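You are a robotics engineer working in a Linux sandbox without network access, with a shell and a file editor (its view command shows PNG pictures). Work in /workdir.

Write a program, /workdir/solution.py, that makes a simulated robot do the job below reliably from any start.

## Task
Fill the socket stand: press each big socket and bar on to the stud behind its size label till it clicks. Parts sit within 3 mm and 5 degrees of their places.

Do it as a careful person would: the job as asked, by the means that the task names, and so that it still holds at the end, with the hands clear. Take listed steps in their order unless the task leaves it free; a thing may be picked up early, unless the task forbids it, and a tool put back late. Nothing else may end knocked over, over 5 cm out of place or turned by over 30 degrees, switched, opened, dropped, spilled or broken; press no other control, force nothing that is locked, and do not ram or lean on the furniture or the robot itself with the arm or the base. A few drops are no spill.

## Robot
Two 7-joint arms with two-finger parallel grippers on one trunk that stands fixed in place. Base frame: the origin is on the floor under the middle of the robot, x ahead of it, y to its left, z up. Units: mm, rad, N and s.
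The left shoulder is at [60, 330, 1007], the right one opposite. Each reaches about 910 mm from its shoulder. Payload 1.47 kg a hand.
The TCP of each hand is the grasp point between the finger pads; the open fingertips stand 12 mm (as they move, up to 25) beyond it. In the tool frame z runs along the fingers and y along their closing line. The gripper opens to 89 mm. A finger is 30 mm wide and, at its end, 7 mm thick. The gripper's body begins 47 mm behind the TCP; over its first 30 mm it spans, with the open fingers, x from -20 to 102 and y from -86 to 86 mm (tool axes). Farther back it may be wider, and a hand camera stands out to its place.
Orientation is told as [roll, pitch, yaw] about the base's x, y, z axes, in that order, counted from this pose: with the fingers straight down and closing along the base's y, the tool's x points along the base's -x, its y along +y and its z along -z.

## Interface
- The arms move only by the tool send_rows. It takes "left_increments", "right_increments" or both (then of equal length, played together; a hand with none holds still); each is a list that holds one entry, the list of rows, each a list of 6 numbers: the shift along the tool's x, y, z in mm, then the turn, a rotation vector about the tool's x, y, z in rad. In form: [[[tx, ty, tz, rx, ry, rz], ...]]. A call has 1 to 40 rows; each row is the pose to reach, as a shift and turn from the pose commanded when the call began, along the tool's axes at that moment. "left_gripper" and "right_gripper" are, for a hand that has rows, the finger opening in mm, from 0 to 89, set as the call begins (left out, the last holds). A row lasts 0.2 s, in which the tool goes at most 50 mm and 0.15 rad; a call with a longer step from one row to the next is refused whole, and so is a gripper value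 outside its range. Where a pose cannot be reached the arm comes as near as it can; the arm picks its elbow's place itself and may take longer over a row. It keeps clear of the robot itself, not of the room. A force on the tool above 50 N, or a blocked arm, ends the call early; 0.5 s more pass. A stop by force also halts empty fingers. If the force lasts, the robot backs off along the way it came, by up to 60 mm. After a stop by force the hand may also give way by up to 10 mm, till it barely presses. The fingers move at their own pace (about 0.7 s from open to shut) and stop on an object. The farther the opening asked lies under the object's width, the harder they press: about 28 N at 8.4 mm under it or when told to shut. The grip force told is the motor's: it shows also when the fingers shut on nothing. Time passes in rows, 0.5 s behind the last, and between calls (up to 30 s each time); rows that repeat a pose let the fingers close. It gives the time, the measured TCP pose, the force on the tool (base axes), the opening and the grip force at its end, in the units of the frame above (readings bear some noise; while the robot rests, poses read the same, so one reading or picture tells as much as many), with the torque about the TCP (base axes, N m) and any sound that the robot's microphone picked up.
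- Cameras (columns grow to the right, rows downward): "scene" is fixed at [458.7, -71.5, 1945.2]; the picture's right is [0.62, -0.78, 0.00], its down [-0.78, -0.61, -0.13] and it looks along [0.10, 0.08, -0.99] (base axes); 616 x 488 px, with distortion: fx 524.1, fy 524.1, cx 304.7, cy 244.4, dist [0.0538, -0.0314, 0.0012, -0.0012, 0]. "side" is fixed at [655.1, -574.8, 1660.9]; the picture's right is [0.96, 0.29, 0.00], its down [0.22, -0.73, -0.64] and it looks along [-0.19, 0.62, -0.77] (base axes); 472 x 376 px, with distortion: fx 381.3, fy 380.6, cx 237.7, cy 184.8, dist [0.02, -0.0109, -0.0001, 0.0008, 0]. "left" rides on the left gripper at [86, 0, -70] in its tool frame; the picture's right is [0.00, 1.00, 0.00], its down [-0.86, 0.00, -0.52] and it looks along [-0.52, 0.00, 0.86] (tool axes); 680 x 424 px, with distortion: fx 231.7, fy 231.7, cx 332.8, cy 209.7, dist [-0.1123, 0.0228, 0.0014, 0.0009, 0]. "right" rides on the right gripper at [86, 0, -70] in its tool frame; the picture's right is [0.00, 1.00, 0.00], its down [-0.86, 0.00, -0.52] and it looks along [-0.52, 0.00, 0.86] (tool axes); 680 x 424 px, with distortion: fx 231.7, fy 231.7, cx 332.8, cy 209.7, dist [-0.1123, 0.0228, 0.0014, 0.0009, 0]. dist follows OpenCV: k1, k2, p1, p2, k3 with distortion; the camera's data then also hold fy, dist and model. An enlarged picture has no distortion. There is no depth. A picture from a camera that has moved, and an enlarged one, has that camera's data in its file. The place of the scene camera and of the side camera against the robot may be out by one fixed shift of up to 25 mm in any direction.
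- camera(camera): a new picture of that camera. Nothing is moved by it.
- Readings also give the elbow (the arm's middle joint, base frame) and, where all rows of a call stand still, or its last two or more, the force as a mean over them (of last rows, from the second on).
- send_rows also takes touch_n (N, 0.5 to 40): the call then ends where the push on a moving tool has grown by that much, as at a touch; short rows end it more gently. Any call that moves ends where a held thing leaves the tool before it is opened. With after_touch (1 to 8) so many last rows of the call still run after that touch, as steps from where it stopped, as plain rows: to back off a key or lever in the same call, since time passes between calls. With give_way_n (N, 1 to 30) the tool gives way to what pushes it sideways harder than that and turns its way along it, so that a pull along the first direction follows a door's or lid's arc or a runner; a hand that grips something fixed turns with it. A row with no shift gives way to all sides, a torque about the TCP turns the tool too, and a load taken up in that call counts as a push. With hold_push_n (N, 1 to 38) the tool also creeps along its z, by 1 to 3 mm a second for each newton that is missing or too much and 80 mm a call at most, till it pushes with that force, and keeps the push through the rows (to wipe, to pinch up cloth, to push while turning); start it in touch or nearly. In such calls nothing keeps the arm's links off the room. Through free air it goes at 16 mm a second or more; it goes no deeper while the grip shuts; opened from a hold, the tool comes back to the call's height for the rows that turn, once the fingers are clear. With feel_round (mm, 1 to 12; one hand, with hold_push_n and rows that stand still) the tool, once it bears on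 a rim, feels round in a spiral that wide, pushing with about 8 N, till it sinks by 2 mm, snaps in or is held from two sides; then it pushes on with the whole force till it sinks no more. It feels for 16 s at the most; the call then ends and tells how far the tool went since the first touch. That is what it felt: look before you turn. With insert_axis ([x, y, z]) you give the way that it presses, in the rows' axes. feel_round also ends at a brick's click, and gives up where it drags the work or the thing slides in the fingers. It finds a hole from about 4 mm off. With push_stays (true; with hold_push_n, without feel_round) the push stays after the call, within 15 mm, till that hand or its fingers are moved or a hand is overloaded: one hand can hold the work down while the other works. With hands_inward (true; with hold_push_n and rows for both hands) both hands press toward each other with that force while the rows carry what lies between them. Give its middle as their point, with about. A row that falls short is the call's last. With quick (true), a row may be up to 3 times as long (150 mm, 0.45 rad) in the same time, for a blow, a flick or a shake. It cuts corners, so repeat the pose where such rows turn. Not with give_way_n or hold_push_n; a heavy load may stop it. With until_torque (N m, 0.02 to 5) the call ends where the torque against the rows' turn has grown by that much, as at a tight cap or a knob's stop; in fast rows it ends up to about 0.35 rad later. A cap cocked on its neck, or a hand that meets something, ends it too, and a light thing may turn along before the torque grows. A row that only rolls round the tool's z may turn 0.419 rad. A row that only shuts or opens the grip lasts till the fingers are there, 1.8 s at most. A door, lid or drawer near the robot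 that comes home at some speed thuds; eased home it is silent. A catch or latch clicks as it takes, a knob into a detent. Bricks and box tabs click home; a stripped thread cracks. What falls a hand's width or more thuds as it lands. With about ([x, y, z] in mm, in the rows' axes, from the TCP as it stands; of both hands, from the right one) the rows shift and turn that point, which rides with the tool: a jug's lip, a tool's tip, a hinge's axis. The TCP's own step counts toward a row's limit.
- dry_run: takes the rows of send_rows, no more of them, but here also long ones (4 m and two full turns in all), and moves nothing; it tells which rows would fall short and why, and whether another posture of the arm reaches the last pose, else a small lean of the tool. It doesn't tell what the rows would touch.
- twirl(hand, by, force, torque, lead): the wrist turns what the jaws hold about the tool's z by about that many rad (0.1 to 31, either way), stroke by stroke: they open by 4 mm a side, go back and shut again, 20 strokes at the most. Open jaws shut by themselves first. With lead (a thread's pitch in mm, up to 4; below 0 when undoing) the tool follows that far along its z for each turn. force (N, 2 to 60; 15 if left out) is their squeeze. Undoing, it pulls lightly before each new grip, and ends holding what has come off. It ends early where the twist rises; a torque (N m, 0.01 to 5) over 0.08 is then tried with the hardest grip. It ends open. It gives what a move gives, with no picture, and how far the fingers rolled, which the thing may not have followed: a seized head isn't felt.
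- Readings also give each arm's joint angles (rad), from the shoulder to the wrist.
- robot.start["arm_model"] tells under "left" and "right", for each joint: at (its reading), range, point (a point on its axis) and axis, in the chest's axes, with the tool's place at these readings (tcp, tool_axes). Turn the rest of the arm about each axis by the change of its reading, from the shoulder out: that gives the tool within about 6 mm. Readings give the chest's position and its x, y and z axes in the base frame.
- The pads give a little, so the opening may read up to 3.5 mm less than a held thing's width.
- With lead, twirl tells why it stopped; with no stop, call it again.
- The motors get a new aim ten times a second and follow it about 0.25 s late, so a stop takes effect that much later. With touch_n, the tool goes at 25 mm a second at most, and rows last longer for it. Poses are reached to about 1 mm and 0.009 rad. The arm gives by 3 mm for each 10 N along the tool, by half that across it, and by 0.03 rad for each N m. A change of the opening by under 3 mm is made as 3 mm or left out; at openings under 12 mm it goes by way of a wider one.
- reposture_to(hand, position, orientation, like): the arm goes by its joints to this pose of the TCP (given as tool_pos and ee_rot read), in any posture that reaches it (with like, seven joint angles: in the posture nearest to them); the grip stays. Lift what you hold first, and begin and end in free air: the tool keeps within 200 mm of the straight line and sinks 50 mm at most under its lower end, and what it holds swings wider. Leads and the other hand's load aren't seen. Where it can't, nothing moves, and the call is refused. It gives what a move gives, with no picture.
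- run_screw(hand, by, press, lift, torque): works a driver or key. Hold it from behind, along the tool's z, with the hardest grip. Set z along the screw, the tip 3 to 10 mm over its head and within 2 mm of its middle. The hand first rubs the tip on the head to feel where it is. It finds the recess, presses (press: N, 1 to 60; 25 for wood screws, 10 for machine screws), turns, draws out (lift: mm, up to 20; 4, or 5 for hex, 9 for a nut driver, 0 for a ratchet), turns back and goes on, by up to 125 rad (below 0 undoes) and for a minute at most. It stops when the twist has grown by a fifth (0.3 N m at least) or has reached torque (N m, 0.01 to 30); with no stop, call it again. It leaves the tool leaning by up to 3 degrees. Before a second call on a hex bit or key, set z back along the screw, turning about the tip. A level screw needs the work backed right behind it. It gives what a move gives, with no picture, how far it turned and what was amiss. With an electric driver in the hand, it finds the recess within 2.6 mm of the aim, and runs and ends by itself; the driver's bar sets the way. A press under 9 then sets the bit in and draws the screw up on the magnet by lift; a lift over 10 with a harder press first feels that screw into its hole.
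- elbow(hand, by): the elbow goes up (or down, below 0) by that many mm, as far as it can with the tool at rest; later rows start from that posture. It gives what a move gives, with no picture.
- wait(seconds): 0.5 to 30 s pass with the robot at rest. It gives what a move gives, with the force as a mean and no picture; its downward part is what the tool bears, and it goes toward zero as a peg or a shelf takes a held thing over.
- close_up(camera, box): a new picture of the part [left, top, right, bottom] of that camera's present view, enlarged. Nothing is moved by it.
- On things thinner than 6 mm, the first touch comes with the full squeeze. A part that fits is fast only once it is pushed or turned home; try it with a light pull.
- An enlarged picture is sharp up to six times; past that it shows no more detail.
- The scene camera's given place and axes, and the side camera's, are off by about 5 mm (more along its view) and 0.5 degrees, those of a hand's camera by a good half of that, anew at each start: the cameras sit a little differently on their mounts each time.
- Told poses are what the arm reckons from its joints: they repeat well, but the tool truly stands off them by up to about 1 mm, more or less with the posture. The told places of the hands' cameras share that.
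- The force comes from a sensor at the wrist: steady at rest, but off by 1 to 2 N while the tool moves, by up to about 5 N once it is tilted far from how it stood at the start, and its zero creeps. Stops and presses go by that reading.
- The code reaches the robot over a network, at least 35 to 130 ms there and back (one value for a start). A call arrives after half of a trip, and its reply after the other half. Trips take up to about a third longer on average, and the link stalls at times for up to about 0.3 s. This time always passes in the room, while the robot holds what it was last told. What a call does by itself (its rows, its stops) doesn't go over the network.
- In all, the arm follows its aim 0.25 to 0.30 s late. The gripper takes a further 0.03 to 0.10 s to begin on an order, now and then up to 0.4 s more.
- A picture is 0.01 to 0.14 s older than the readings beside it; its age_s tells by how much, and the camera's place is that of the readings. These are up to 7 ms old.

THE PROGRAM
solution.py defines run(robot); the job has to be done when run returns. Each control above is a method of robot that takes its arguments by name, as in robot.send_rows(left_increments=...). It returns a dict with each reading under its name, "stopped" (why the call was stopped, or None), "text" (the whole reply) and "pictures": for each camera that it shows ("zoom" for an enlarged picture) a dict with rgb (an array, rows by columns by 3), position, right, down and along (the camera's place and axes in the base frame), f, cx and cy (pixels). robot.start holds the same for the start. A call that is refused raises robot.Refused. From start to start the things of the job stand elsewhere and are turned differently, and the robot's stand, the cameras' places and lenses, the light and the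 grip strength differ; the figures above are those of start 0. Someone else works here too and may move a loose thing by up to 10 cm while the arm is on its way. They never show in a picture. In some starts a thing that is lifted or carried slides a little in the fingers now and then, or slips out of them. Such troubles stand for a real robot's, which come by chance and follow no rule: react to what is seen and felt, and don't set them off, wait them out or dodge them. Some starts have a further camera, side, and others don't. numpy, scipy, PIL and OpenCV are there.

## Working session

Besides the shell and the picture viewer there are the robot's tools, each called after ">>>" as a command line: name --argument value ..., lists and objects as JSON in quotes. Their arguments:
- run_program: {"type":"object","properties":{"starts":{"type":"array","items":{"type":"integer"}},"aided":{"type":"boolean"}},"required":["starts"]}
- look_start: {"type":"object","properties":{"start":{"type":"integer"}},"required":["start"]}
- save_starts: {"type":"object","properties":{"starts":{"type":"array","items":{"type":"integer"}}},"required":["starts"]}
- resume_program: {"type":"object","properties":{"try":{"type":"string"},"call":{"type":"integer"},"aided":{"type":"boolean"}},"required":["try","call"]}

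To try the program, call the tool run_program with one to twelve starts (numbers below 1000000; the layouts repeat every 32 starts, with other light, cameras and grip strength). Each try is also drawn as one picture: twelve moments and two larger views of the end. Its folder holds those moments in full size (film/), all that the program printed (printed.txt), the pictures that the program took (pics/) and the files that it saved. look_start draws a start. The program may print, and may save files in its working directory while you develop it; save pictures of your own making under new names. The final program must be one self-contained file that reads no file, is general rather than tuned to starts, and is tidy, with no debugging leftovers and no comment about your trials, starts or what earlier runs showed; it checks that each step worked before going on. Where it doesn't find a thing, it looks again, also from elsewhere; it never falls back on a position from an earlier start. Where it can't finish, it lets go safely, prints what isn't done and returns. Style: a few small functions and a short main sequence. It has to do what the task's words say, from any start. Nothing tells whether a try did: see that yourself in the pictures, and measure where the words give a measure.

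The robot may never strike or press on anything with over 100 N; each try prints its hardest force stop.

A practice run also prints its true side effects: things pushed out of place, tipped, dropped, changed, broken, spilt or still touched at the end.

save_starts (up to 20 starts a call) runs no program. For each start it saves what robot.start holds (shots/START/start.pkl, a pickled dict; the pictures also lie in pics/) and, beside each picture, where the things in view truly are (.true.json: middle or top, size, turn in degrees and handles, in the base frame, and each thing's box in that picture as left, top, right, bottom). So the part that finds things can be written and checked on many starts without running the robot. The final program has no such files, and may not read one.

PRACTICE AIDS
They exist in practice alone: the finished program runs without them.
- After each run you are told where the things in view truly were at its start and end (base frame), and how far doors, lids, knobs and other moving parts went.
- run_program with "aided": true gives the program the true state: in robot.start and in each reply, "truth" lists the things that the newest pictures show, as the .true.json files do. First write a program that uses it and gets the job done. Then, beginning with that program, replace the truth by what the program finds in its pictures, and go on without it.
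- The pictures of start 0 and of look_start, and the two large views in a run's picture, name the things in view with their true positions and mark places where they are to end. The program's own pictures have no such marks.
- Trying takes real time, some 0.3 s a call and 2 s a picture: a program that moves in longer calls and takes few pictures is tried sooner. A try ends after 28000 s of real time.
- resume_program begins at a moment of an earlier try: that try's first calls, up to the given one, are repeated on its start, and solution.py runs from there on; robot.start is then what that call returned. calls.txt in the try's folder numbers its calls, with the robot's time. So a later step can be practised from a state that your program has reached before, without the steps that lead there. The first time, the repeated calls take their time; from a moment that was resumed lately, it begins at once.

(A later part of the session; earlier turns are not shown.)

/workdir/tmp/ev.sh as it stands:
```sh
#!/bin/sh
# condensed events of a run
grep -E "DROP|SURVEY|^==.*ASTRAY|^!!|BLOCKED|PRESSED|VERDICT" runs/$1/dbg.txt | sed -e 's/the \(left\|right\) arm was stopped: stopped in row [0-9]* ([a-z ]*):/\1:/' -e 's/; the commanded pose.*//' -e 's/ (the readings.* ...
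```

>>> run_program --starts '[34,37,43,44,60,39]' --aided true

```text
start 34: the program ran to its end; ended at 913 s after 552 calls; force stops 0; side effects: none; picture: runs/023_start34/film.png
truly, at the start (base frame, mm): socket stand middle [569.0, 73.0, 916.0], turned -99.0 degrees; short ten millimetre socket middle [600.0, 301.0, 911.0], turned 153.0 degrees; short twelve millimetre socket middle [561.0, 427.0, 911.0], turned 1.0 degrees; short thirteen millimetre socket middle [495.0, -257.0, 911.0], turned 59.0 degrees; short fourteen millimetre socket middle [632.0, -175.0, 919.0], turned -127.0 degrees; short fifteen millimetre socket middle [512.0, -153.0, 919.0], turned -108.0 degrees; short seventeen millimetre socket middle [598.0, -221.0, 919.0], turned -83.0 degrees; short nineteen millimetre socket middle [506.0, 319.0, 919.0], turned -106.0 degrees; short twenty-two millimetre socket middle [579.0, 365.0, 919.0], turned -112.0 degrees; deep thirteen millimetre socket middle [722.0, -62.0, 938.0], turned -69.0 degrees; deep seventeen millimetre socket middle [673.0, 375.0, 938.0], turned -71.0 degrees; deep nineteen millimetre socket middle [623.0, 427.0, 938.0], turned -118.0 degrees; deep twenty-one millimetre socket middle [655.0, 309.0, 938.0], turned -86.0 degrees; deep twenty-four millimetre socket middle [694.0, 432.0, 938.0], turned -90.0 degrees; short half-inch bar middle [681.0, -251.0, 910.0], turned 115.0 degrees; long half-inch bar middle [741.0, -137.0, 962.0], turned -61.0 degrees
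truly, at the end (base frame, mm): socket stand middle [569.0, 73.0, 916.0], turned -99.0 degrees; short ten millimetre socket middle [568.0, 229.0, 939.0], turned -98.0 degrees; short twelve millimetre socket middle [561.0, 186.0, 939.0], turned 170.0 degrees; short thirteen millimetre socket middle [554.0, 143.0, 939.0], turned -9.0 degrees; short fourteen millimetre socket middle [547.0, 99.0, 939.0], turned -100.0 degrees; short fifteen millimetre socket middle [540.0, 56.0, 939.0], turned -100.0 degrees; short seventeen millimetre socket middle [533.0, 12.0, 939.0], turned -10.0 degrees; short nineteen millimetre socket middle [526.0, -32.0, 939.0], turned 170.0 degrees; short twenty-two millimetre socket middle [519.0, -75.0, 939.0], turned 169.0 degrees; deep thirteen millimetre socket middle [634.0, 215.0, 958.0], turned -9.0 degrees; deep seventeen millimetre socket middle [626.0, 165.0, 959.0], turned 170.0 degrees; deep nineteen millimetre socket middle [618.0, 116.0, 958.0], turned 171.0 degrees; deep twenty-one millimetre socket middle [611.0, 66.0, 959.0], turned 170.0 degrees; deep twenty-four millimetre socket middle [603.0, 16.0, 959.0], turned 170.0 degrees; short half-inch bar middle [595.0, -32.0, 958.0], turned -9.0 degrees; long half-inch bar middle [587.0, -82.0, 983.0], turned -10.0 degrees
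#551 Not on their studs: none | VERDICT ALL SEATED | calls 552 pics 100 clock 912 cpu 53 elbow 1194 MB 357

start 37: the program ran to its end; ended at 1080 s after 654 calls; force stops 0; side effects: none; picture: runs/023_start37/film.png
truly, at the start (base frame, mm): socket stand middle [562.0, 18.0, 916.0], turned -89.0 degrees; short ten millimetre socket middle [568.0, 264.0, 919.0], turned -89.0 degrees; short twelve millimetre socket middle [533.0, 312.0, 919.0], turned -83.0 degrees; short thirteen millimetre socket middle [574.0, -292.0, 919.0], turned -81.0 degrees; short fourteen millimetre socket middle [558.0, -231.0, 911.0], turned -80.0 degrees; short fifteen millimetre socket middle [490.0, -221.0, 919.0], turned -87.0 degrees; short seventeen millimetre socket middle [625.0, -262.0, 919.0], turned -79.0 degrees; short nineteen millimetre socket middle [489.0, 246.0, 913.0], turned -9.0 degrees; short twenty-two millimetre socket middle [619.0, 319.0, 919.0], turned -120.0 degrees; deep thirteen millimetre socket middle [697.0, -200.0, 938.0], turned -66.0 degrees; deep seventeen millimetre socket middle [647.0, 256.0, 938.0], turned -93.0 degrees; deep nineteen millimetre socket middle [581.0, 400.0, 913.0], turned -74.0 degrees; deep twenty-one millimetre socket middle [669.0, 135.0, 938.0], turned -112.0 degrees; deep twenty-four millimetre socket middle [681.0, 410.0, 938.0], turned -66.0 degrees; short half-inch bar middle [698.0, -327.0, 910.0], turned -31.0 degrees; long half-inch bar middle [714.0, -255.0, 962.0], turned -74.0 degrees
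truly, at the end (base frame, mm): socket stand middle [562.0, 18.0, 916.0], turned -89.0 degrees; short ten millimetre socket middle [532.0, 171.0, 939.0], turned -179.0 degrees; short twelve millimetre socket middle [533.0, 127.0, 939.0], turned 180.0 degrees; short thirteen millimetre socket middle [534.0, 83.0, 939.0], turned -87.0 degrees; short fourteen millimetre socket middle [535.0, 39.0, 939.0], turned 3.0 degrees; short fifteen millimetre socket middle [536.0, -5.0, 939.0], turned -89.0 degrees; short seventeen millimetre socket middle [537.0, -49.0, 939.0], turned -88.0 degrees; short nineteen millimetre socket middle [539.0, -93.0, 939.0], turned 91.0 degrees; short twenty-two millimetre socket middle [540.0, -137.0, 939.0], turned -178.0 degrees; deep thirteen millimetre socket middle [600.0, 169.0, 959.0], turned 0.0 degrees; deep seventeen millimetre socket middle [601.0, 118.0, 959.0], turned -86.0 degrees; deep nineteen millimetre socket middle [603.0, 68.0, 959.0], turned -90.0 degrees; deep twenty-one millimetre socket middle [604.0, 19.0, 958.0], turned -87.0 degrees; deep twenty-four millimetre socket middle [605.0, -32.0, 959.0], turned -90.0 degrees; short half-inch bar middle [606.0, -81.0, 958.0], turned -178.0 degrees; long half-inch bar middle [608.0, -131.0, 983.0], turned -88.0 degrees
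#473 the left arm was stopped: stopped in row 18 (left hand): the held thin | #653 Not on their studs: none | VERDICT ALL SEATED | calls 654 pics 122 clock 1080 cpu 67 elbow 1162 MB 398

start 43: the program ran to its end; ended at 834 s after 493 calls; force stops 0; side effects: none; picture: runs/023_start43/film.png
truly, at the start (base frame, mm): socket stand middle [605.0, 13.0, 916.0], turned -94.0 degrees; short ten millimetre socket middle [694.0, 253.0, 919.0], turned -95.0 degrees; short twelve millimetre socket middle [502.0, 343.0, 919.0], turned -129.0 degrees; short thirteen millimetre socket middle [493.0, -204.0, 919.0], turned -72.0 degrees; short fourteen millimetre socket middle [526.0, -250.0, 919.0], turned -96.0 degrees; short fifteen millimetre socket middle [580.0, -256.0, 919.0], turned -133.0 degrees; short seventeen millimetre socket middle [665.0, -215.0, 919.0], turned -116.0 degrees; short nineteen millimetre socket middle [522.0, 256.0, 913.0], turned -159.0 degrees; short twenty-two millimetre socket middle [588.0, 312.0, 919.0], turned -105.0 degrees; deep thirteen millimetre socket middle [739.0, -126.0, 938.0], turned -87.0 degrees; deep seventeen millimetre socket middle [683.0, 343.0, 938.0], turned -52.0 degrees; deep nineteen millimetre socket middle [498.0, 406.0, 938.0], turned -119.0 degrees; deep twenty-one millimetre socket middle [637.0, 238.0, 938.0], turned -85.0 degrees; deep twenty-four millimetre socket middle [627.0, 387.0, 938.0], turned -66.0 degrees; short half-inch bar middle [692.0, -349.0, 937.0], turned -111.0 degrees; long half-inch bar middle [748.0, -185.0, 962.0], turned -56.0 degrees
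truly, at the end (base frame, mm): socket stand middle [605.0, 13.0, 916.0], turned -94.0 degrees; short ten millimetre socket middle [591.0, 168.0, 939.0], turned 176.0 degrees; short twelve millimetre socket middle [587.0, 124.0, 939.0], turned 86.0 degrees; short thirteen millimetre socket middle [584.0, 81.0, 939.0], turned -5.0 degrees; short fourteen millimetre socket middle [581.0, 37.0, 939.0], turned -5.0 degrees; short fifteen millimetre socket middle [578.0, -7.0, 939.0], turned -96.0 degrees; short seventeen millimetre socket middle [575.0, -51.0, 939.0], turned -4.0 degrees; short nineteen millimetre socket middle [571.0, -95.0, 939.0], turned 178.0 degrees; short twenty-two millimetre socket middle [568.0, -139.0, 939.0], turned 175.0 degrees; deep thirteen millimetre socket middle [658.0, 159.0, 959.0], turned -5.0 degrees; deep seventeen millimetre socket middle [654.0, 110.0, 959.0], turned -96.0 degrees; deep nineteen millimetre socket middle [650.0, 60.0, 959.0], turned 177.0 degrees; deep twenty-one millimetre socket middle [647.0, 10.0, 959.0], turned 176.0 degrees; deep twenty-four millimetre socket middle [643.0, -40.0, 959.0], turned 177.0 degrees; short half-inch bar middle [640.0, -90.0, 958.0], turned -5.0 degrees; long half-inch bar middle [636.0, -140.0, 983.0], turned -94.0 degrees
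#492 Not on their studs: none | VERDICT ALL SEATED | calls 493 pics 92 clock 833 cpu 47 elbow 1168 MB 360

start 44: the program ran to its end; ended at 1045 s after 594 calls; force stops 0; side effects: none; picture: runs/023_start44/film.png
truly, at the start (base frame, mm): socket stand middle [633.0, 70.0, 916.0], turned -90.0 degrees; short ten millimetre socket middle [626.0, 294.0, 911.0], turned 70.0 degrees; short twelve millimetre socket middle [534.0, 377.0, 919.0], turned -100.0 degrees; short thirteen millimetre socket middle [628.0, -269.0, 919.0], turned -87.0 degrees; short fourteen millimetre socket middle [647.0, -142.0, 911.0], turned -175.0 degrees; short fifteen millimetre socket middle [535.0, -124.0, 919.0], turned -94.0 degrees; short seventeen millimetre socket middle [633.0, -200.0, 919.0], turned -143.0 degrees; short nineteen millimetre socket middle [556.0, 309.0, 913.0], turned 38.0 degrees; short twenty-two millimetre socket middle [654.0, 355.0, 919.0], turned -77.0 degrees; deep thirteen millimetre socket middle [807.0, -129.0, 938.0], turned -67.0 degrees; deep seventeen millimetre socket middle [682.0, 302.0, 938.0], turned -54.0 degrees; deep nineteen millimetre socket middle [643.0, 420.0, 938.0], turned -116.0 degrees; deep twenty-one millimetre socket middle [754.0, 328.0, 938.0], turned -71.0 degrees; deep twenty-four millimetre socket middle [739.0, 412.0, 938.0], turned -81.0 degrees; short half-inch bar middle [735.0, -206.0, 937.0], turned -89.0 degrees; long half-inch bar middle [681.0, -230.0, 962.0], turned -106.0 degrees
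truly, at the end (base frame, mm): socket stand middle [633.0, 70.0, 916.0], turned -90.0 degrees; short ten millimetre socket middle [607.0, 224.0, 939.0], turned -1.0 degrees; short twelve millimetre socket middle [607.0, 180.0, 939.0], turned -178.0 degrees; short thirteen millimetre socket middle [607.0, 136.0, 939.0], turned -1.0 degrees; short fourteen millimetre socket middle [607.0, 92.0, 939.0], turned -2.0 degrees; short fifteen millimetre socket middle [607.0, 48.0, 939.0], turned -89.0 degrees; short seventeen millimetre socket middle [607.0, 4.0, 939.0], turned -90.0 degrees; short nineteen millimetre socket middle [607.0, -40.0, 939.0], turned 2.0 degrees; short twenty-two millimetre socket middle [607.0, -84.0, 939.0], turned 179.0 degrees; deep thirteen millimetre socket middle [674.0, 220.0, 959.0], turned 1.0 degrees; deep seventeen millimetre socket middle [675.0, 170.0, 958.0], turned -92.0 degrees; deep nineteen millimetre socket middle [675.0, 120.0, 959.0], turned 178.0 degrees; deep twenty-one millimetre socket middle [675.0, 70.0, 959.0], turned -179.0 degrees; deep twenty-four millimetre socket middle [675.0, 20.0, 959.0], turned -178.0 degrees; short half-inch bar middle [675.0, -30.0, 958.0], turned -1.0 degrees; long half-inch bar middle [675.0, -80.0, 983.0], turned -90.0 degrees
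B 13 deep | press 17 deep True | press bar 125 True | #593 Not on their studs: none | VERDICT ALL SEATED | calls 594 pics 101 clock 1044 cpu 57 elbow 1154 MB 362

start 60: the program ran to its end; ended at 1232 s after 778 calls; force stops 0; side effects: none; picture: runs/023_start60/film.png
truly, at the start (base frame, mm): socket stand middle [536.0, -24.0, 916.0], turned -83.0 degrees; short ten millimetre socket middle [523.0, 240.0, 919.0], turned -94.0 degrees; short twelve millimetre socket middle [442.0, 256.0, 911.0], turned -133.0 degrees; short thirteen millimetre socket middle [445.0, -328.0, 919.0], turned -88.0 degrees; short fourteen millimetre socket middle [596.0, -258.0, 919.0], turned -119.0 degrees; short fifteen millimetre socket middle [480.0, -256.0, 919.0], turned -134.0 degrees; short seventeen millimetre socket middle [556.0, -314.0, 912.0], turned -148.0 degrees; short nineteen millimetre socket middle [474.0, 201.0, 919.0], turned -100.0 degrees; short twenty-two millimetre socket middle [497.0, 308.0, 919.0], turned -100.0 degrees; deep thirteen millimetre socket middle [691.0, -207.0, 938.0], turned -116.0 degrees; deep seventeen millimetre socket middle [597.0, 236.0, 912.0], turned 177.0 degrees; deep nineteen millimetre socket middle [542.0, 360.0, 938.0], turned -94.0 degrees; deep twenty-one millimetre socket middle [603.0, 201.0, 938.0], turned -82.0 degrees; deep twenty-four millimetre socket middle [593.0, 325.0, 938.0], turned -92.0 degrees; short half-inch bar middle [711.0, -391.0, 937.0], turned -70.0 degrees; long half-inch bar middle [671.0, -318.0, 962.0], turned -70.0 degrees
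truly, at the end (base frame, mm): socket stand middle [536.0, -24.0, 916.0], turned -83.0 degrees; short ten millimetre socket middle [491.0, 125.0, 939.0], turned -171.0 degrees; short twelve millimetre socket middle [497.0, 82.0, 939.0], turned -175.0 degrees; short thirteen millimetre socket middle [502.0, 38.0, 939.0], turned 8.0 degrees; short fourteen millimetre socket middle [507.0, -6.0, 939.0], turned -81.0 degrees; short fifteen millimetre socket middle [513.0, -49.0, 939.0], turned -83.0 degrees; short seventeen millimetre socket middle [518.0, -93.0, 939.0], turned -82.0 degrees; short nineteen millimetre socket middle [523.0, -137.0, 939.0], turned -174.0 degrees; short twenty-two millimetre socket middle [529.0, -181.0, 939.0], turned -171.0 degrees; deep thirteen millimetre socket middle [560.0, 129.0, 959.0], turned -83.0 degrees; deep seventeen millimetre socket middle [565.0, 80.0, 959.0], turned 95.0 degrees; deep nineteen millimetre socket middle [571.0, 30.0, 958.0], turned -173.0 degrees; deep twenty-one millimetre socket middle [577.0, -19.0, 958.0], turned -85.0 degrees; deep twenty-four millimetre socket middle [584.0, -70.0, 959.0], turned -174.0 degrees; short half-inch bar middle [590.0, -119.0, 958.0], turned -83.0 degrees; long half-inch bar middle [596.0, -168.0, 983.0], turned -83.0 degrees
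press 10 True | #285 the left arm was stopped: stopped in row 6 (left hand): the held thing | #368 the right arm was stopped: stopped in row 10 (right hand): the held th | #429 the right arm was stopped: stopped in row 3 (right hand): the held thi | press 19 deep True | #777 Not on their studs: none | VERDICT ALL SEATED | calls 778 pics 161 clock 1232 cpu 107 elbow 1190 MB 556

start 39: the program ran to its end; ended at 1172 s after 715 calls; force stops 0; side effects: none; picture: runs/023_start39/film.png
truly, at the start (base frame, mm): socket stand middle [531.0, 126.0, 916.0], turned -93.0 degrees; short ten millimetre socket middle [544.0, 360.0, 919.0], turned -80.0 degrees; short twelve millimetre socket middle [467.0, 406.0, 919.0], turned -101.0 degrees; short thirteen millimetre socket middle [472.0, -198.0, 919.0], turned -91.0 degrees; short fourteen millimetre socket middle [545.0, -100.0, 911.0], turned 104.0 degrees; short fifteen millimetre socket middle [439.0, -113.0, 919.0], turned -91.0 degrees; short seventeen millimetre socket middle [519.0, -155.0, 919.0], turned -121.0 degrees; short nineteen millimetre socket middle [448.0, 355.0, 919.0], turned -120.0 degrees; short twenty-two millimetre socket middle [511.0, 404.0, 919.0], turned -89.0 degrees; deep thirteen millimetre socket middle [717.0, -64.0, 938.0], turned -107.0 degrees; deep seventeen millimetre socket middle [617.0, 410.0, 912.0], turned -179.0 degrees; deep nineteen millimetre socket middle [535.0, 472.0, 938.0], turned -111.0 degrees; deep twenty-one millimetre socket middle [618.0, 355.0, 938.0], turned -102.0 degrees; deep twenty-four millimetre socket middle [651.0, 492.0, 938.0], turned -58.0 degrees; short half-inch bar middle [640.0, -181.0, 910.0], turned -27.0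 degrees; long half-inch bar middle [659.0, -78.0, 962.0], turned -97.0 degrees
truly, at the end (base frame, mm): socket stand middle [531.0, 126.0, 916.0], turned -93.0 degrees; short ten millimetre socket middle [514.0, 281.0, 939.0], turned -92.0 degrees; short twelve millimetre socket middle [511.0, 237.0, 939.0], turned 178.0 degrees; short thirteen millimetre socket middle [509.0, 193.0, 939.0], turned -93.0 degrees; short fourteen millimetre socket middle [506.0, 149.0, 939.0], turned 86.0 degrees; short fifteen millimetre socket middle [503.0, 105.0, 939.0], turned -94.0 degrees; short seventeen millimetre socket middle [501.0, 61.0, 939.0], turned -93.0 degrees; short nineteen millimetre socket middle [498.0, 17.0, 939.0], turned 176.0 degrees; short twenty-two millimetre socket middle [496.0, -27.0, 939.0], turned 176.0 degrees; deep thirteen millimetre socket middle [581.0, 273.0, 959.0], turned -95.0 degrees; deep seventeen millimetre socket middle [578.0, 223.0, 959.0], turned 85.0 degrees; deep nineteen millimetre socket middle [576.0, 173.0, 959.0], turned 178.0 degrees; deep twenty-one millimetre socket middle [573.0, 123.0, 958.0], turned 175.0 degrees; deep twenty-four millimetre socket middle [570.0, 73.0, 959.0], turned -95.0 degrees; short half-inch bar middle [567.0, 23.0, 958.0], turned 176.0 degrees; long half-inch bar middle [564.0, -26.0, 983.0], turned -92.0 degrees
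#309 the left arm was stopped: stopped in row 5 (left hand): the held thing | press 21 deep True | press 17 deep True | #641 bar 125 has slid in the fingers | #714 Not on their studs: none | VERDICT ALL SEATED | calls 715 pics 143 clock 1171 cpu 75 elbow 1185 MB 412
```

```bash
cd /workdir; for r in runs/023*; do echo "-- $r"; tmp/ev.sh ${r#runs/}; grep -E "truth\]|SHORT|dry:|cramped" $r/dbg.txt | cut -c1-170 | head -8; done; python3 tmp/slips.py '023*'; grep -B8 -A25 "has slid" runs/023_start39/dbg.txt | cut -c1-200 | head -50
```

```text
-- runs/023_start34
!! Not on their studs: none
VERDICT ALL SEATED
   [truth] bar 75 moved [681.0, -251.0, 910.0] -> [684.0, -255.0, 910.0] tilt 94 yaw 115.0->124.0 (call 485)
-- runs/023_start37
!! left: the held thing left the tool
!! Not on their studs: none
VERDICT ALL SEATED
   cramped right J[ 2.7 -0.6 -2.4  1.3 -0.1  1.8  0.6]
   cramped right J[ 2.6  0.4 -3.1  1.8  0.   1.7 -0.5]
   cramped right J[-2.6 -0.6  2.4  1.3  0.5  1.9  0.2]
   cramped right J[-3.   0.5  2.7  1.8 -0.2  1.8 -0.3]
-- runs/023_start39
!! left: the held thing left the tool
 PRESSED 21 deep True click True TRUE [0.9 0.3 0.5] t0 y-2
 PRESSED 17 deep True click True TRUE [ 0.4 -0.3 0.5] t0 y-2
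!! bar 125 has slid in the fingers
!! Not on their studs: none
VERDICT ALL SEATED
   cramped left J[ 1.4 -0.1 -2.3  2.2  1.1  1.2 -2.2]
   cramped left J[ 2.4  0.4 -2.9  1.8  0.1  1.7 -0.6]
   [truth] bar 125 moved [659.0, -78.0, 962.0] -> [655.0, -77.0, 963.0] tilt 4 yaw -97.0->-97.0 (call 399)
   cramped right J[-0.4 -0.1  1.2  2.3 -1.2  1.2  2.2]
-- runs/023_start43
!! Not on their studs: none
VERDICT ALL SEATED
-- runs/023_start44
 BLOCKED 13 deep
 PRESSED 17 deep True click True TRUE [0.7 0.3 0.5] t0 y-2
 PRESSED bar 125 True click True TRUE [ 0.6 -0.3 0.5] t0 y0
!! Not on their studs: none
VERDICT ALL SEATED
      dry: left hand would fall short: row 6, 7, 8, 9 (row 6: the arm is stretched; short by 26.0 mm and 0.052 rad; another posture of the arm reaches the last pose)
      dry: left hand would fall short: row 6, 7, 8, 9 (row 6: the arm is stretched; short by 34.0 mm and 0.07 rad; another posture of the arm reaches the last pose)
      dry: left hand would fall short: row 6, 7, 8, 9 (row 6: the arm is stretched; short by 44.0 mm and 0.157 rad; another posture of the arm reaches the last pose)
-- runs/023_start60
 PRESSED 10 True click True TRUE [0.7 0. 0. ] t0 y2
!! left: the held thing left the tool
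!! right: the held thing left the tool
!! right: the held thing left the tool
== 17 #476 t=718 ASTRAY [544.9 -97.5 912.9] [ 0. 0. 100.] err [-0.1 0.5 1.9] yaw -33.5 tilt 0
 PRESSED 19 deep True click True TRUE [ 0.6 -0.3 0.5] t0 y0
!! Not on their studs: none
VERDICT ALL SEATED
   cramped left J[-0.6 -0.2  1.3  2.4 -0.9  1.2  2.2]
023_start37 19 deep  stand row 18 lift  53 went  15 at [-352   51   81]      moved  45 tilt  90 
023_start39 14       seat  row  5 lift  29 went  42 at [-407  -22   68]      moved  42 tilt   0 
023_start60 12       stand row  6 lift  35 went   4 at [-284  -64   66]      moved   4 tilt  90 
023_start60 17       seat  row 10 lift  26 went 141 at [213  66  65]      moved  51 tilt   0 
023_start60 17       seat  row  3 lift  53 went 183 at [ 64 -28  92] OVER moved  29 tilt   0 ONSTAND
   ENGAGED bar 75 True click True pitch 0 depth -0.1 TRUE [-0.4 -0.8  0.5] t0 y-1
   let go F [ 4.6  3.7 -1.1] [567.3  23.3 983.7  57.1   0.9] J[ 0.5  0.5  0.1  1.3 -0.1  1.3 -0.3]
== bar 125 #625 t=1040 
   seen bar 125 [660.7 -78.2 899.2]  err [ 1.7 -0.2 -0.3] yaw 0.0 tilt 0
   plan right [ 660.7  -78.2 1013.2   25.    10. ] -> [ 564.4  -25.6 1034.    28.7   10. ] seat cost 1
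   picked #634 gap 16.8 off [-0.4  0.  -0.6  0.   0. ] INHAND [-0.5  0.6  0.5] t0 y0 J[ 0.4  0.5  0.   1.3 -0.   1.2 -0. ]
   slide [-0.5] 0.22
   let go F [0.7 1.  0.2] [ 639.8 -120.8 1041.9   19.8    9.9] J[ 0.3  0.3  0.   1.4 -0.   1.2  0. ]
!! bar 125 has slid in the fingers
   stand [-0.2 -0.1 -0.  -0.1] labels 7 off [0. 0. 0. 0. 0.] False J[ 0.3 -0.3 -0.5  1.9 -0.1  1.1 -0.2]
   stand [-0.2 -0.1  0.1  0. ] labels 13 off [0. 0. 0. 0. 0.] False J[ 0.1 -0.3 -0.4  1.9 -0.   1.1 -0.2]
survey #687 t=1123: bar 125;
== bar 125 #687 t=1123 
   seen bar 125 [ 634.6 -118.   899.2]  err [ 0.6  1.  -0.3] yaw 0.0 tilt 0
   plan right [ 634.6 -118.  1013.2   35.    10. ] -> [ 564.1  -25.7 1034.    11.7   10. ] seat cost 0
   picked #697 gap 16.4 off [ 0.7 -0.2 -0.2 -0.3  0.3] INHAND [-1.2  0.1  0.5] t0 y0 J[ 0.3  0.3  0.1  1.5  0.   1.1 -0.3]
   slide [0.] 0.79
   stand [-0.2 -0.1  0.   0. ] labels 2 off [ 0.5 -0.4 -0.5  0.1  0.2] INHAND [-1.1  0.4 -0.2] t0 y0 J[ 0.5  0.2  0.1  1.5 -0.1  1.2  0.4]
      #703 [ 564.8  -26.1 1035.1] F [0.  0.3 2.3] gap 16.4  
      #704 [ 565.1  -26.1 1035.1] F [ 0.  -0.3  4.8] gap 16.4  
      #705 [ 565.1  -26.1 1035.1] F [-0.3 -0.3  8.1] gap 16.4  
   enter h 1.3 F [-0.6 -1.1 10.6] False TRUE [0.5 0.  1.5] t0 y0
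      #706 [ 565.   -26.3 1035.1] F [-0.3 -0.4  9.9] gap 16.4  
      #707 [ 565.3  -26.2 1035. ] F [ 0.1 -0.3 11.9] gap 16.4  
      #708 [ 565.9  -26.6 1034.5] F [ 0.7  0.2 14.2] gap 16.4  
      #709 [ 564.8  -26.7 1030.7] F [ 0.   0.1 13.1] gap 16.4  snap
   ENGAGED bar 125 True click True pitch 10 depth -3.1 TRUE [0.5 0.  0.5] t0 y1
   let go F [ 4.1  2.3 -2.6] [ 565.   -26.7 1030.7   11.2   10.5] J[ 0.5  0.2  0.1  1.6 -0.1  1.1  0.4]
!! Not on their studs: none
VERDICT ALL SEATED
calls 715 pics 143 clock 1171 cpu 75 elbow 1185 MB 412
```

```bash
cd /workdir && grep -B10 -A8 "bar 125 moved" runs/023_start39/dbg.txt | cut -c1-200; grep -h "\[truth\]" runs/02[0-3]_*/dbg.txt | grep -v "021" | wc -l; grep "\[truth\]" runs/022_*/dbg.txt runs/020_*/dbg.txt | cut -c1-170; sed -n 392,402p runs/023_start39/calls.txt
```

```text
   enter h 5.7 F [-0.8  0.5  9.2] False TRUE [1.5 0.2 6. ] t4 y-2
      #382 [505.  149.1 966.3] F [-2.7  1.2 14. ] gap 21.6  
      #383 [504.8 149.3 965.6] F [-1.5  1.1 15.3] gap 21.6  
      #384 [504.9 149.4 963.7] F [-2.3  1.6 17.2] gap 21.6  
      #385 [504.9 150.2 959.6] F [ 1.4  0.3 13.7] gap 21.6  snap
   ENGAGED 14 True click True pitch 0 depth -1.1 TRUE [0.6 0.3 0. ] t0 y-1
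   let go F [ 8.1 -1.6 -0.6] [504.9 150.1 959.6 -82.1   0.3] J[ 0.5  0.  -0.2  2.   0.   1.1 -1.1]
== 13 deep #388 t=646 
   seen 13 deep [718.  -62.5 899.2]  err [ 1.   1.5 -0.3] yaw -0.5 tilt 0
   plan left [718.  -62.5 977.2  -5.   30. ] -> [579.7 271.8 996.3   9.2  30. ] seat cost 6
   [truth] bar 125 moved [659.0, -78.0, 962.0] -> [655.0, -77.0, 963.0] tilt 4 yaw -97.0->-97.0 (call 399)
   picked #400 gap 18.8 off [-0.2 -0.  -0.1 -0.1 -0.1] INHAND [3.1 0.5 2.2] t0 y0 J[ 0.6  0.7  0.1  1.1 -0.4  0.8  0.7]
   slide [0.] 0.55
   stand [-0.6 -0.3  0.   0. ] labels 2 off [ 2.1  0.4 -0.7 -0.4  0.1] INHAND [2.1 0.5 1.8] t0 y0 J[ 0.2 -0.2 -0.1  2.2 -0.3  0.6  0.5]
      #407 [ 578.5  271.8 1004.6] F [-0.9 -1.5  3.3] gap 18.8  
      #408 [ 578.3  272.1 1002. ] F [-0.8 -1.5  3.6] gap 18.8  
      #409 [ 578.5  271.6 1001.3] F [-0.1 -1.7  5.4] gap 18.8  
      #410 [ 578.3  271.6 1000.9] F [-0.5 -1.4  7.4] gap 18.8  
   enter h 4.7 F [0.  0.6 8.1] False TRUE [ 0.  -0.4  4.5] t1 y-1
19
runs/022_start26/dbg.txt:   [truth] 15 moved [511.0, -135.0, 919.0] -> [477.0, -209.0, 919.0] tilt 0 yaw -126.0->-125.0 (call 179)
runs/022_start29/dbg.txt:   [truth] 22 moved [580.0, 419.0, 919.0] -> [532.0, 343.0, 919.0] tilt 0 yaw 128.0->127.0 (call 310)
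runs/020_start12/dbg.txt:   [truth] 13 moved [628.0, -268.0, 919.0] -> [725.0, -270.0, 919.0] tilt 0 yaw -87.0->-83.0 (call 100)
runs/020_start19/dbg.txt:   [truth] 12 moved [487.0, 345.0, 919.0] -> [446.0, 424.0, 919.0] tilt 0 yaw -118.0->-125.0 (call 77)
runs/020_start2/dbg.txt:   [truth] bar 75 moved [681.0, -251.0, 910.0] -> [684.0, -254.0, 910.0] tilt 94 yaw 115.0->95.0 (call 644)
runs/020_start5/dbg.txt:   [truth] 10 moved [568.0, 264.0, 919.0] -> [578.0, 330.0, 919.0] tilt 0 yaw -89.0->-85.0 (call 75)
392 655.0 s close_up
393 656.4 s send_rows
394 659.7 s send_rows
395 660.3 s dry_run
396 665.2 s send_rows
397 665.3 s close_up
398 666.6 s send_rows
399 669.3 s send_rows
400 670.9 s send_rows
401 671.0 s close_up
402 676.7 s send_rows
```

```bash
cd /workdir && cp -r src src_v023 && awk 'length>120{print FILENAME":"FNR": "length}' src/[a-d]*.py | wc -l; awk 'length>120{print FILENAME":"FNR": "$0}' src/[a-d]*.py; python3 -c "import pyflakes" 2>&1; python3 -c "import pycodestyle" 2>&1
```

```text
29
src/b_see.py:20:     near = {name: 1 - np.linalg.norm(shares - np.float32(colour), axis=2) / float(np.linalg.norm(greys - colour, axis=1).min())
src/b_see.py:45:         return seen[..., :2] / np.maximum(seen[..., 2:], 1) * self.picture['f'] + (self.picture['cx'], self.picture['cy'])
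src/b_see.py:128:     return found + [('metal', *(flanks(23, part.length - (15 if part.is_bar else 3), grow - .7) for grow in (-width, width))),
src/b_see.py:174:     return combine(places, [bench + part.radius + (part.shoulder - 13) * part.droop], headings, [-np.degrees(part.droop)])
src/b_see.py:188:     values = np.array([value for first in range(0, len(spots), 9000) for value in score(spots[first:first + 9000], 2.5)])
src/b_see.py:234:     patch = lattice(np.arange(-part.rim - 1, part.rim + 12, .4), np.arange(-.7 * part.rim, .7 * part.rim, .4), [part.length])
src/b_see.py:279:         paper, paint = (view.sample(ink, placed(stand, shifts + (sides + way * outward).reshape(-1, 3))) for way in (1, -1))
src/c_arm.py:241:     finger = np.vstack([lattice([-15, -7, 0, 7, 15], [inner, inner + 7], tip - np.array([0, 15, 30, 42])).reshape(-1, 3),
src/c_arm.py:244:     body = [lattice([-20, 0, 20], np.linspace(-55, 55, 8), [-47]), lattice([-30, 30], np.linspace(-55, 55, 8), [-80, -115]),
src/d_job.py:29:         """All that stands in the way, but for one part. The longer that has waited, the less margin other things get."""
src/d_job.py:125:             pose = eye_poses([(x + shift[0], y * 90 * np.sign(arm.shoulder[1]) + shift[1], cell.bench + 340)], [0], pitch)[0]
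src/d_job.py:153:         if score > .2 and part.foot is None and not doubted and not any(overlap((part, foot, axis), other) for other in taken):
src/d_job.py:166:         for spots in (*(standing(part, tops[part.length], cell.bench, up) for up in (True, False)), lying(part, bands, cell.bench)):
src/d_job.py:175:     changes = [Change(view, first, known) for view, first in zip(views, cell.first_views) if view.shows(grid[15:-15, 15:-15]).any()]
src/d_job.py:186:         plain = replace(part, colour='metal') if part.colour == 'black' else part     # black does not show against a stud
src/d_job.py:187:         for model, spots in ((plain, combine(upright, [0], [90])), (part, combine(bands, range(0, 360, 15), (-15, 0, 15, 40)))):
src/d_job.py:188:             found += [(score, part, foot, axis) for score, _, foot, axis in sightings(changes, model, spots, (2, 2, 1.5, 1.5, 1.2, 1.2), 4)]
src/d_job.py:206:     cell.edge, flat = (4 * distances(mask).repeat(4, 0).repeat(4, 1) for mask in (cv2.erode(top, disc(3)), known | (bare > .45)))
src/d_job.py:211:     """Finds the stand anew, and every part that is not yet on its stud; looks again from elsewhere for any it misses."""
src/d_job.py:250:     costs += sum(5 * terrain.hides(eyes, part.foot + 8 * UP + part.radius * heading(turns + side)) for side in (-50, 0, 50))
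src/d_job.py:256:                  for seen in sightings([view], other, around(other, part, cell.bench, 12, 3), (2, 1.5, 1, .8, .7, .7), 1)]
src/d_job.py:339:         after = [righting_grasps(replace(part, foot=foot, axis=axis, astray=False), cell.bench)[0] for foot, axis in zip(spots, axes)]
src/d_job.py:369:         apart = np.linalg.norm(grasps[:, :3] - failed[:3] + (tool_axes(grasps) - tool_axes(failed)) @ (0, 0, 20), axis=1)
src/d_job.py:375:     """Ways to stand a lying part up, and dearer ones, off its middle or shallow if need be, to lay it somewhere better."""
src/d_job.py:402:         ways += [Way(way.cost + costs[k, j], arm, way.grasp, 'seat', homes[k, j]) for k, way in enumerate(picks) for j in range(4)]
src/d_job.py:410:     ways = [way for arm in cell.arms for way in ways_for(cell, arm, terrains[arm], part) if way.cost < 12 + 8 * part.setbacks]
src/d_job.py:423:         ways = [way for way in ways if (way.arm, way.step) != (arm, best.step) or np.abs(way.grasp - best.grasp)[3:].max() > 8]
src/d_job.py:589:     while known := [part for part in cell.waiting() if part.foot is not None and part.setbacks < 12 and part.relays < 6]:
src/d_job.py:590:         part = min(known, key=lambda part: part.length // 50 + .3 * (part.setbacks + part.waited) - 4 * part.astray - .1 * part.upright)
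Traceback (most recent call last):
  File "<string>", line 1, in <module>
    import pyflakes
ModuleNotFoundError: No module named 'pyflakes'
Traceback (most recent call last):
  File "<string>", line 1, in <module>
    import pycodestyle
ModuleNotFoundError: No module named 'pycodestyle'
```

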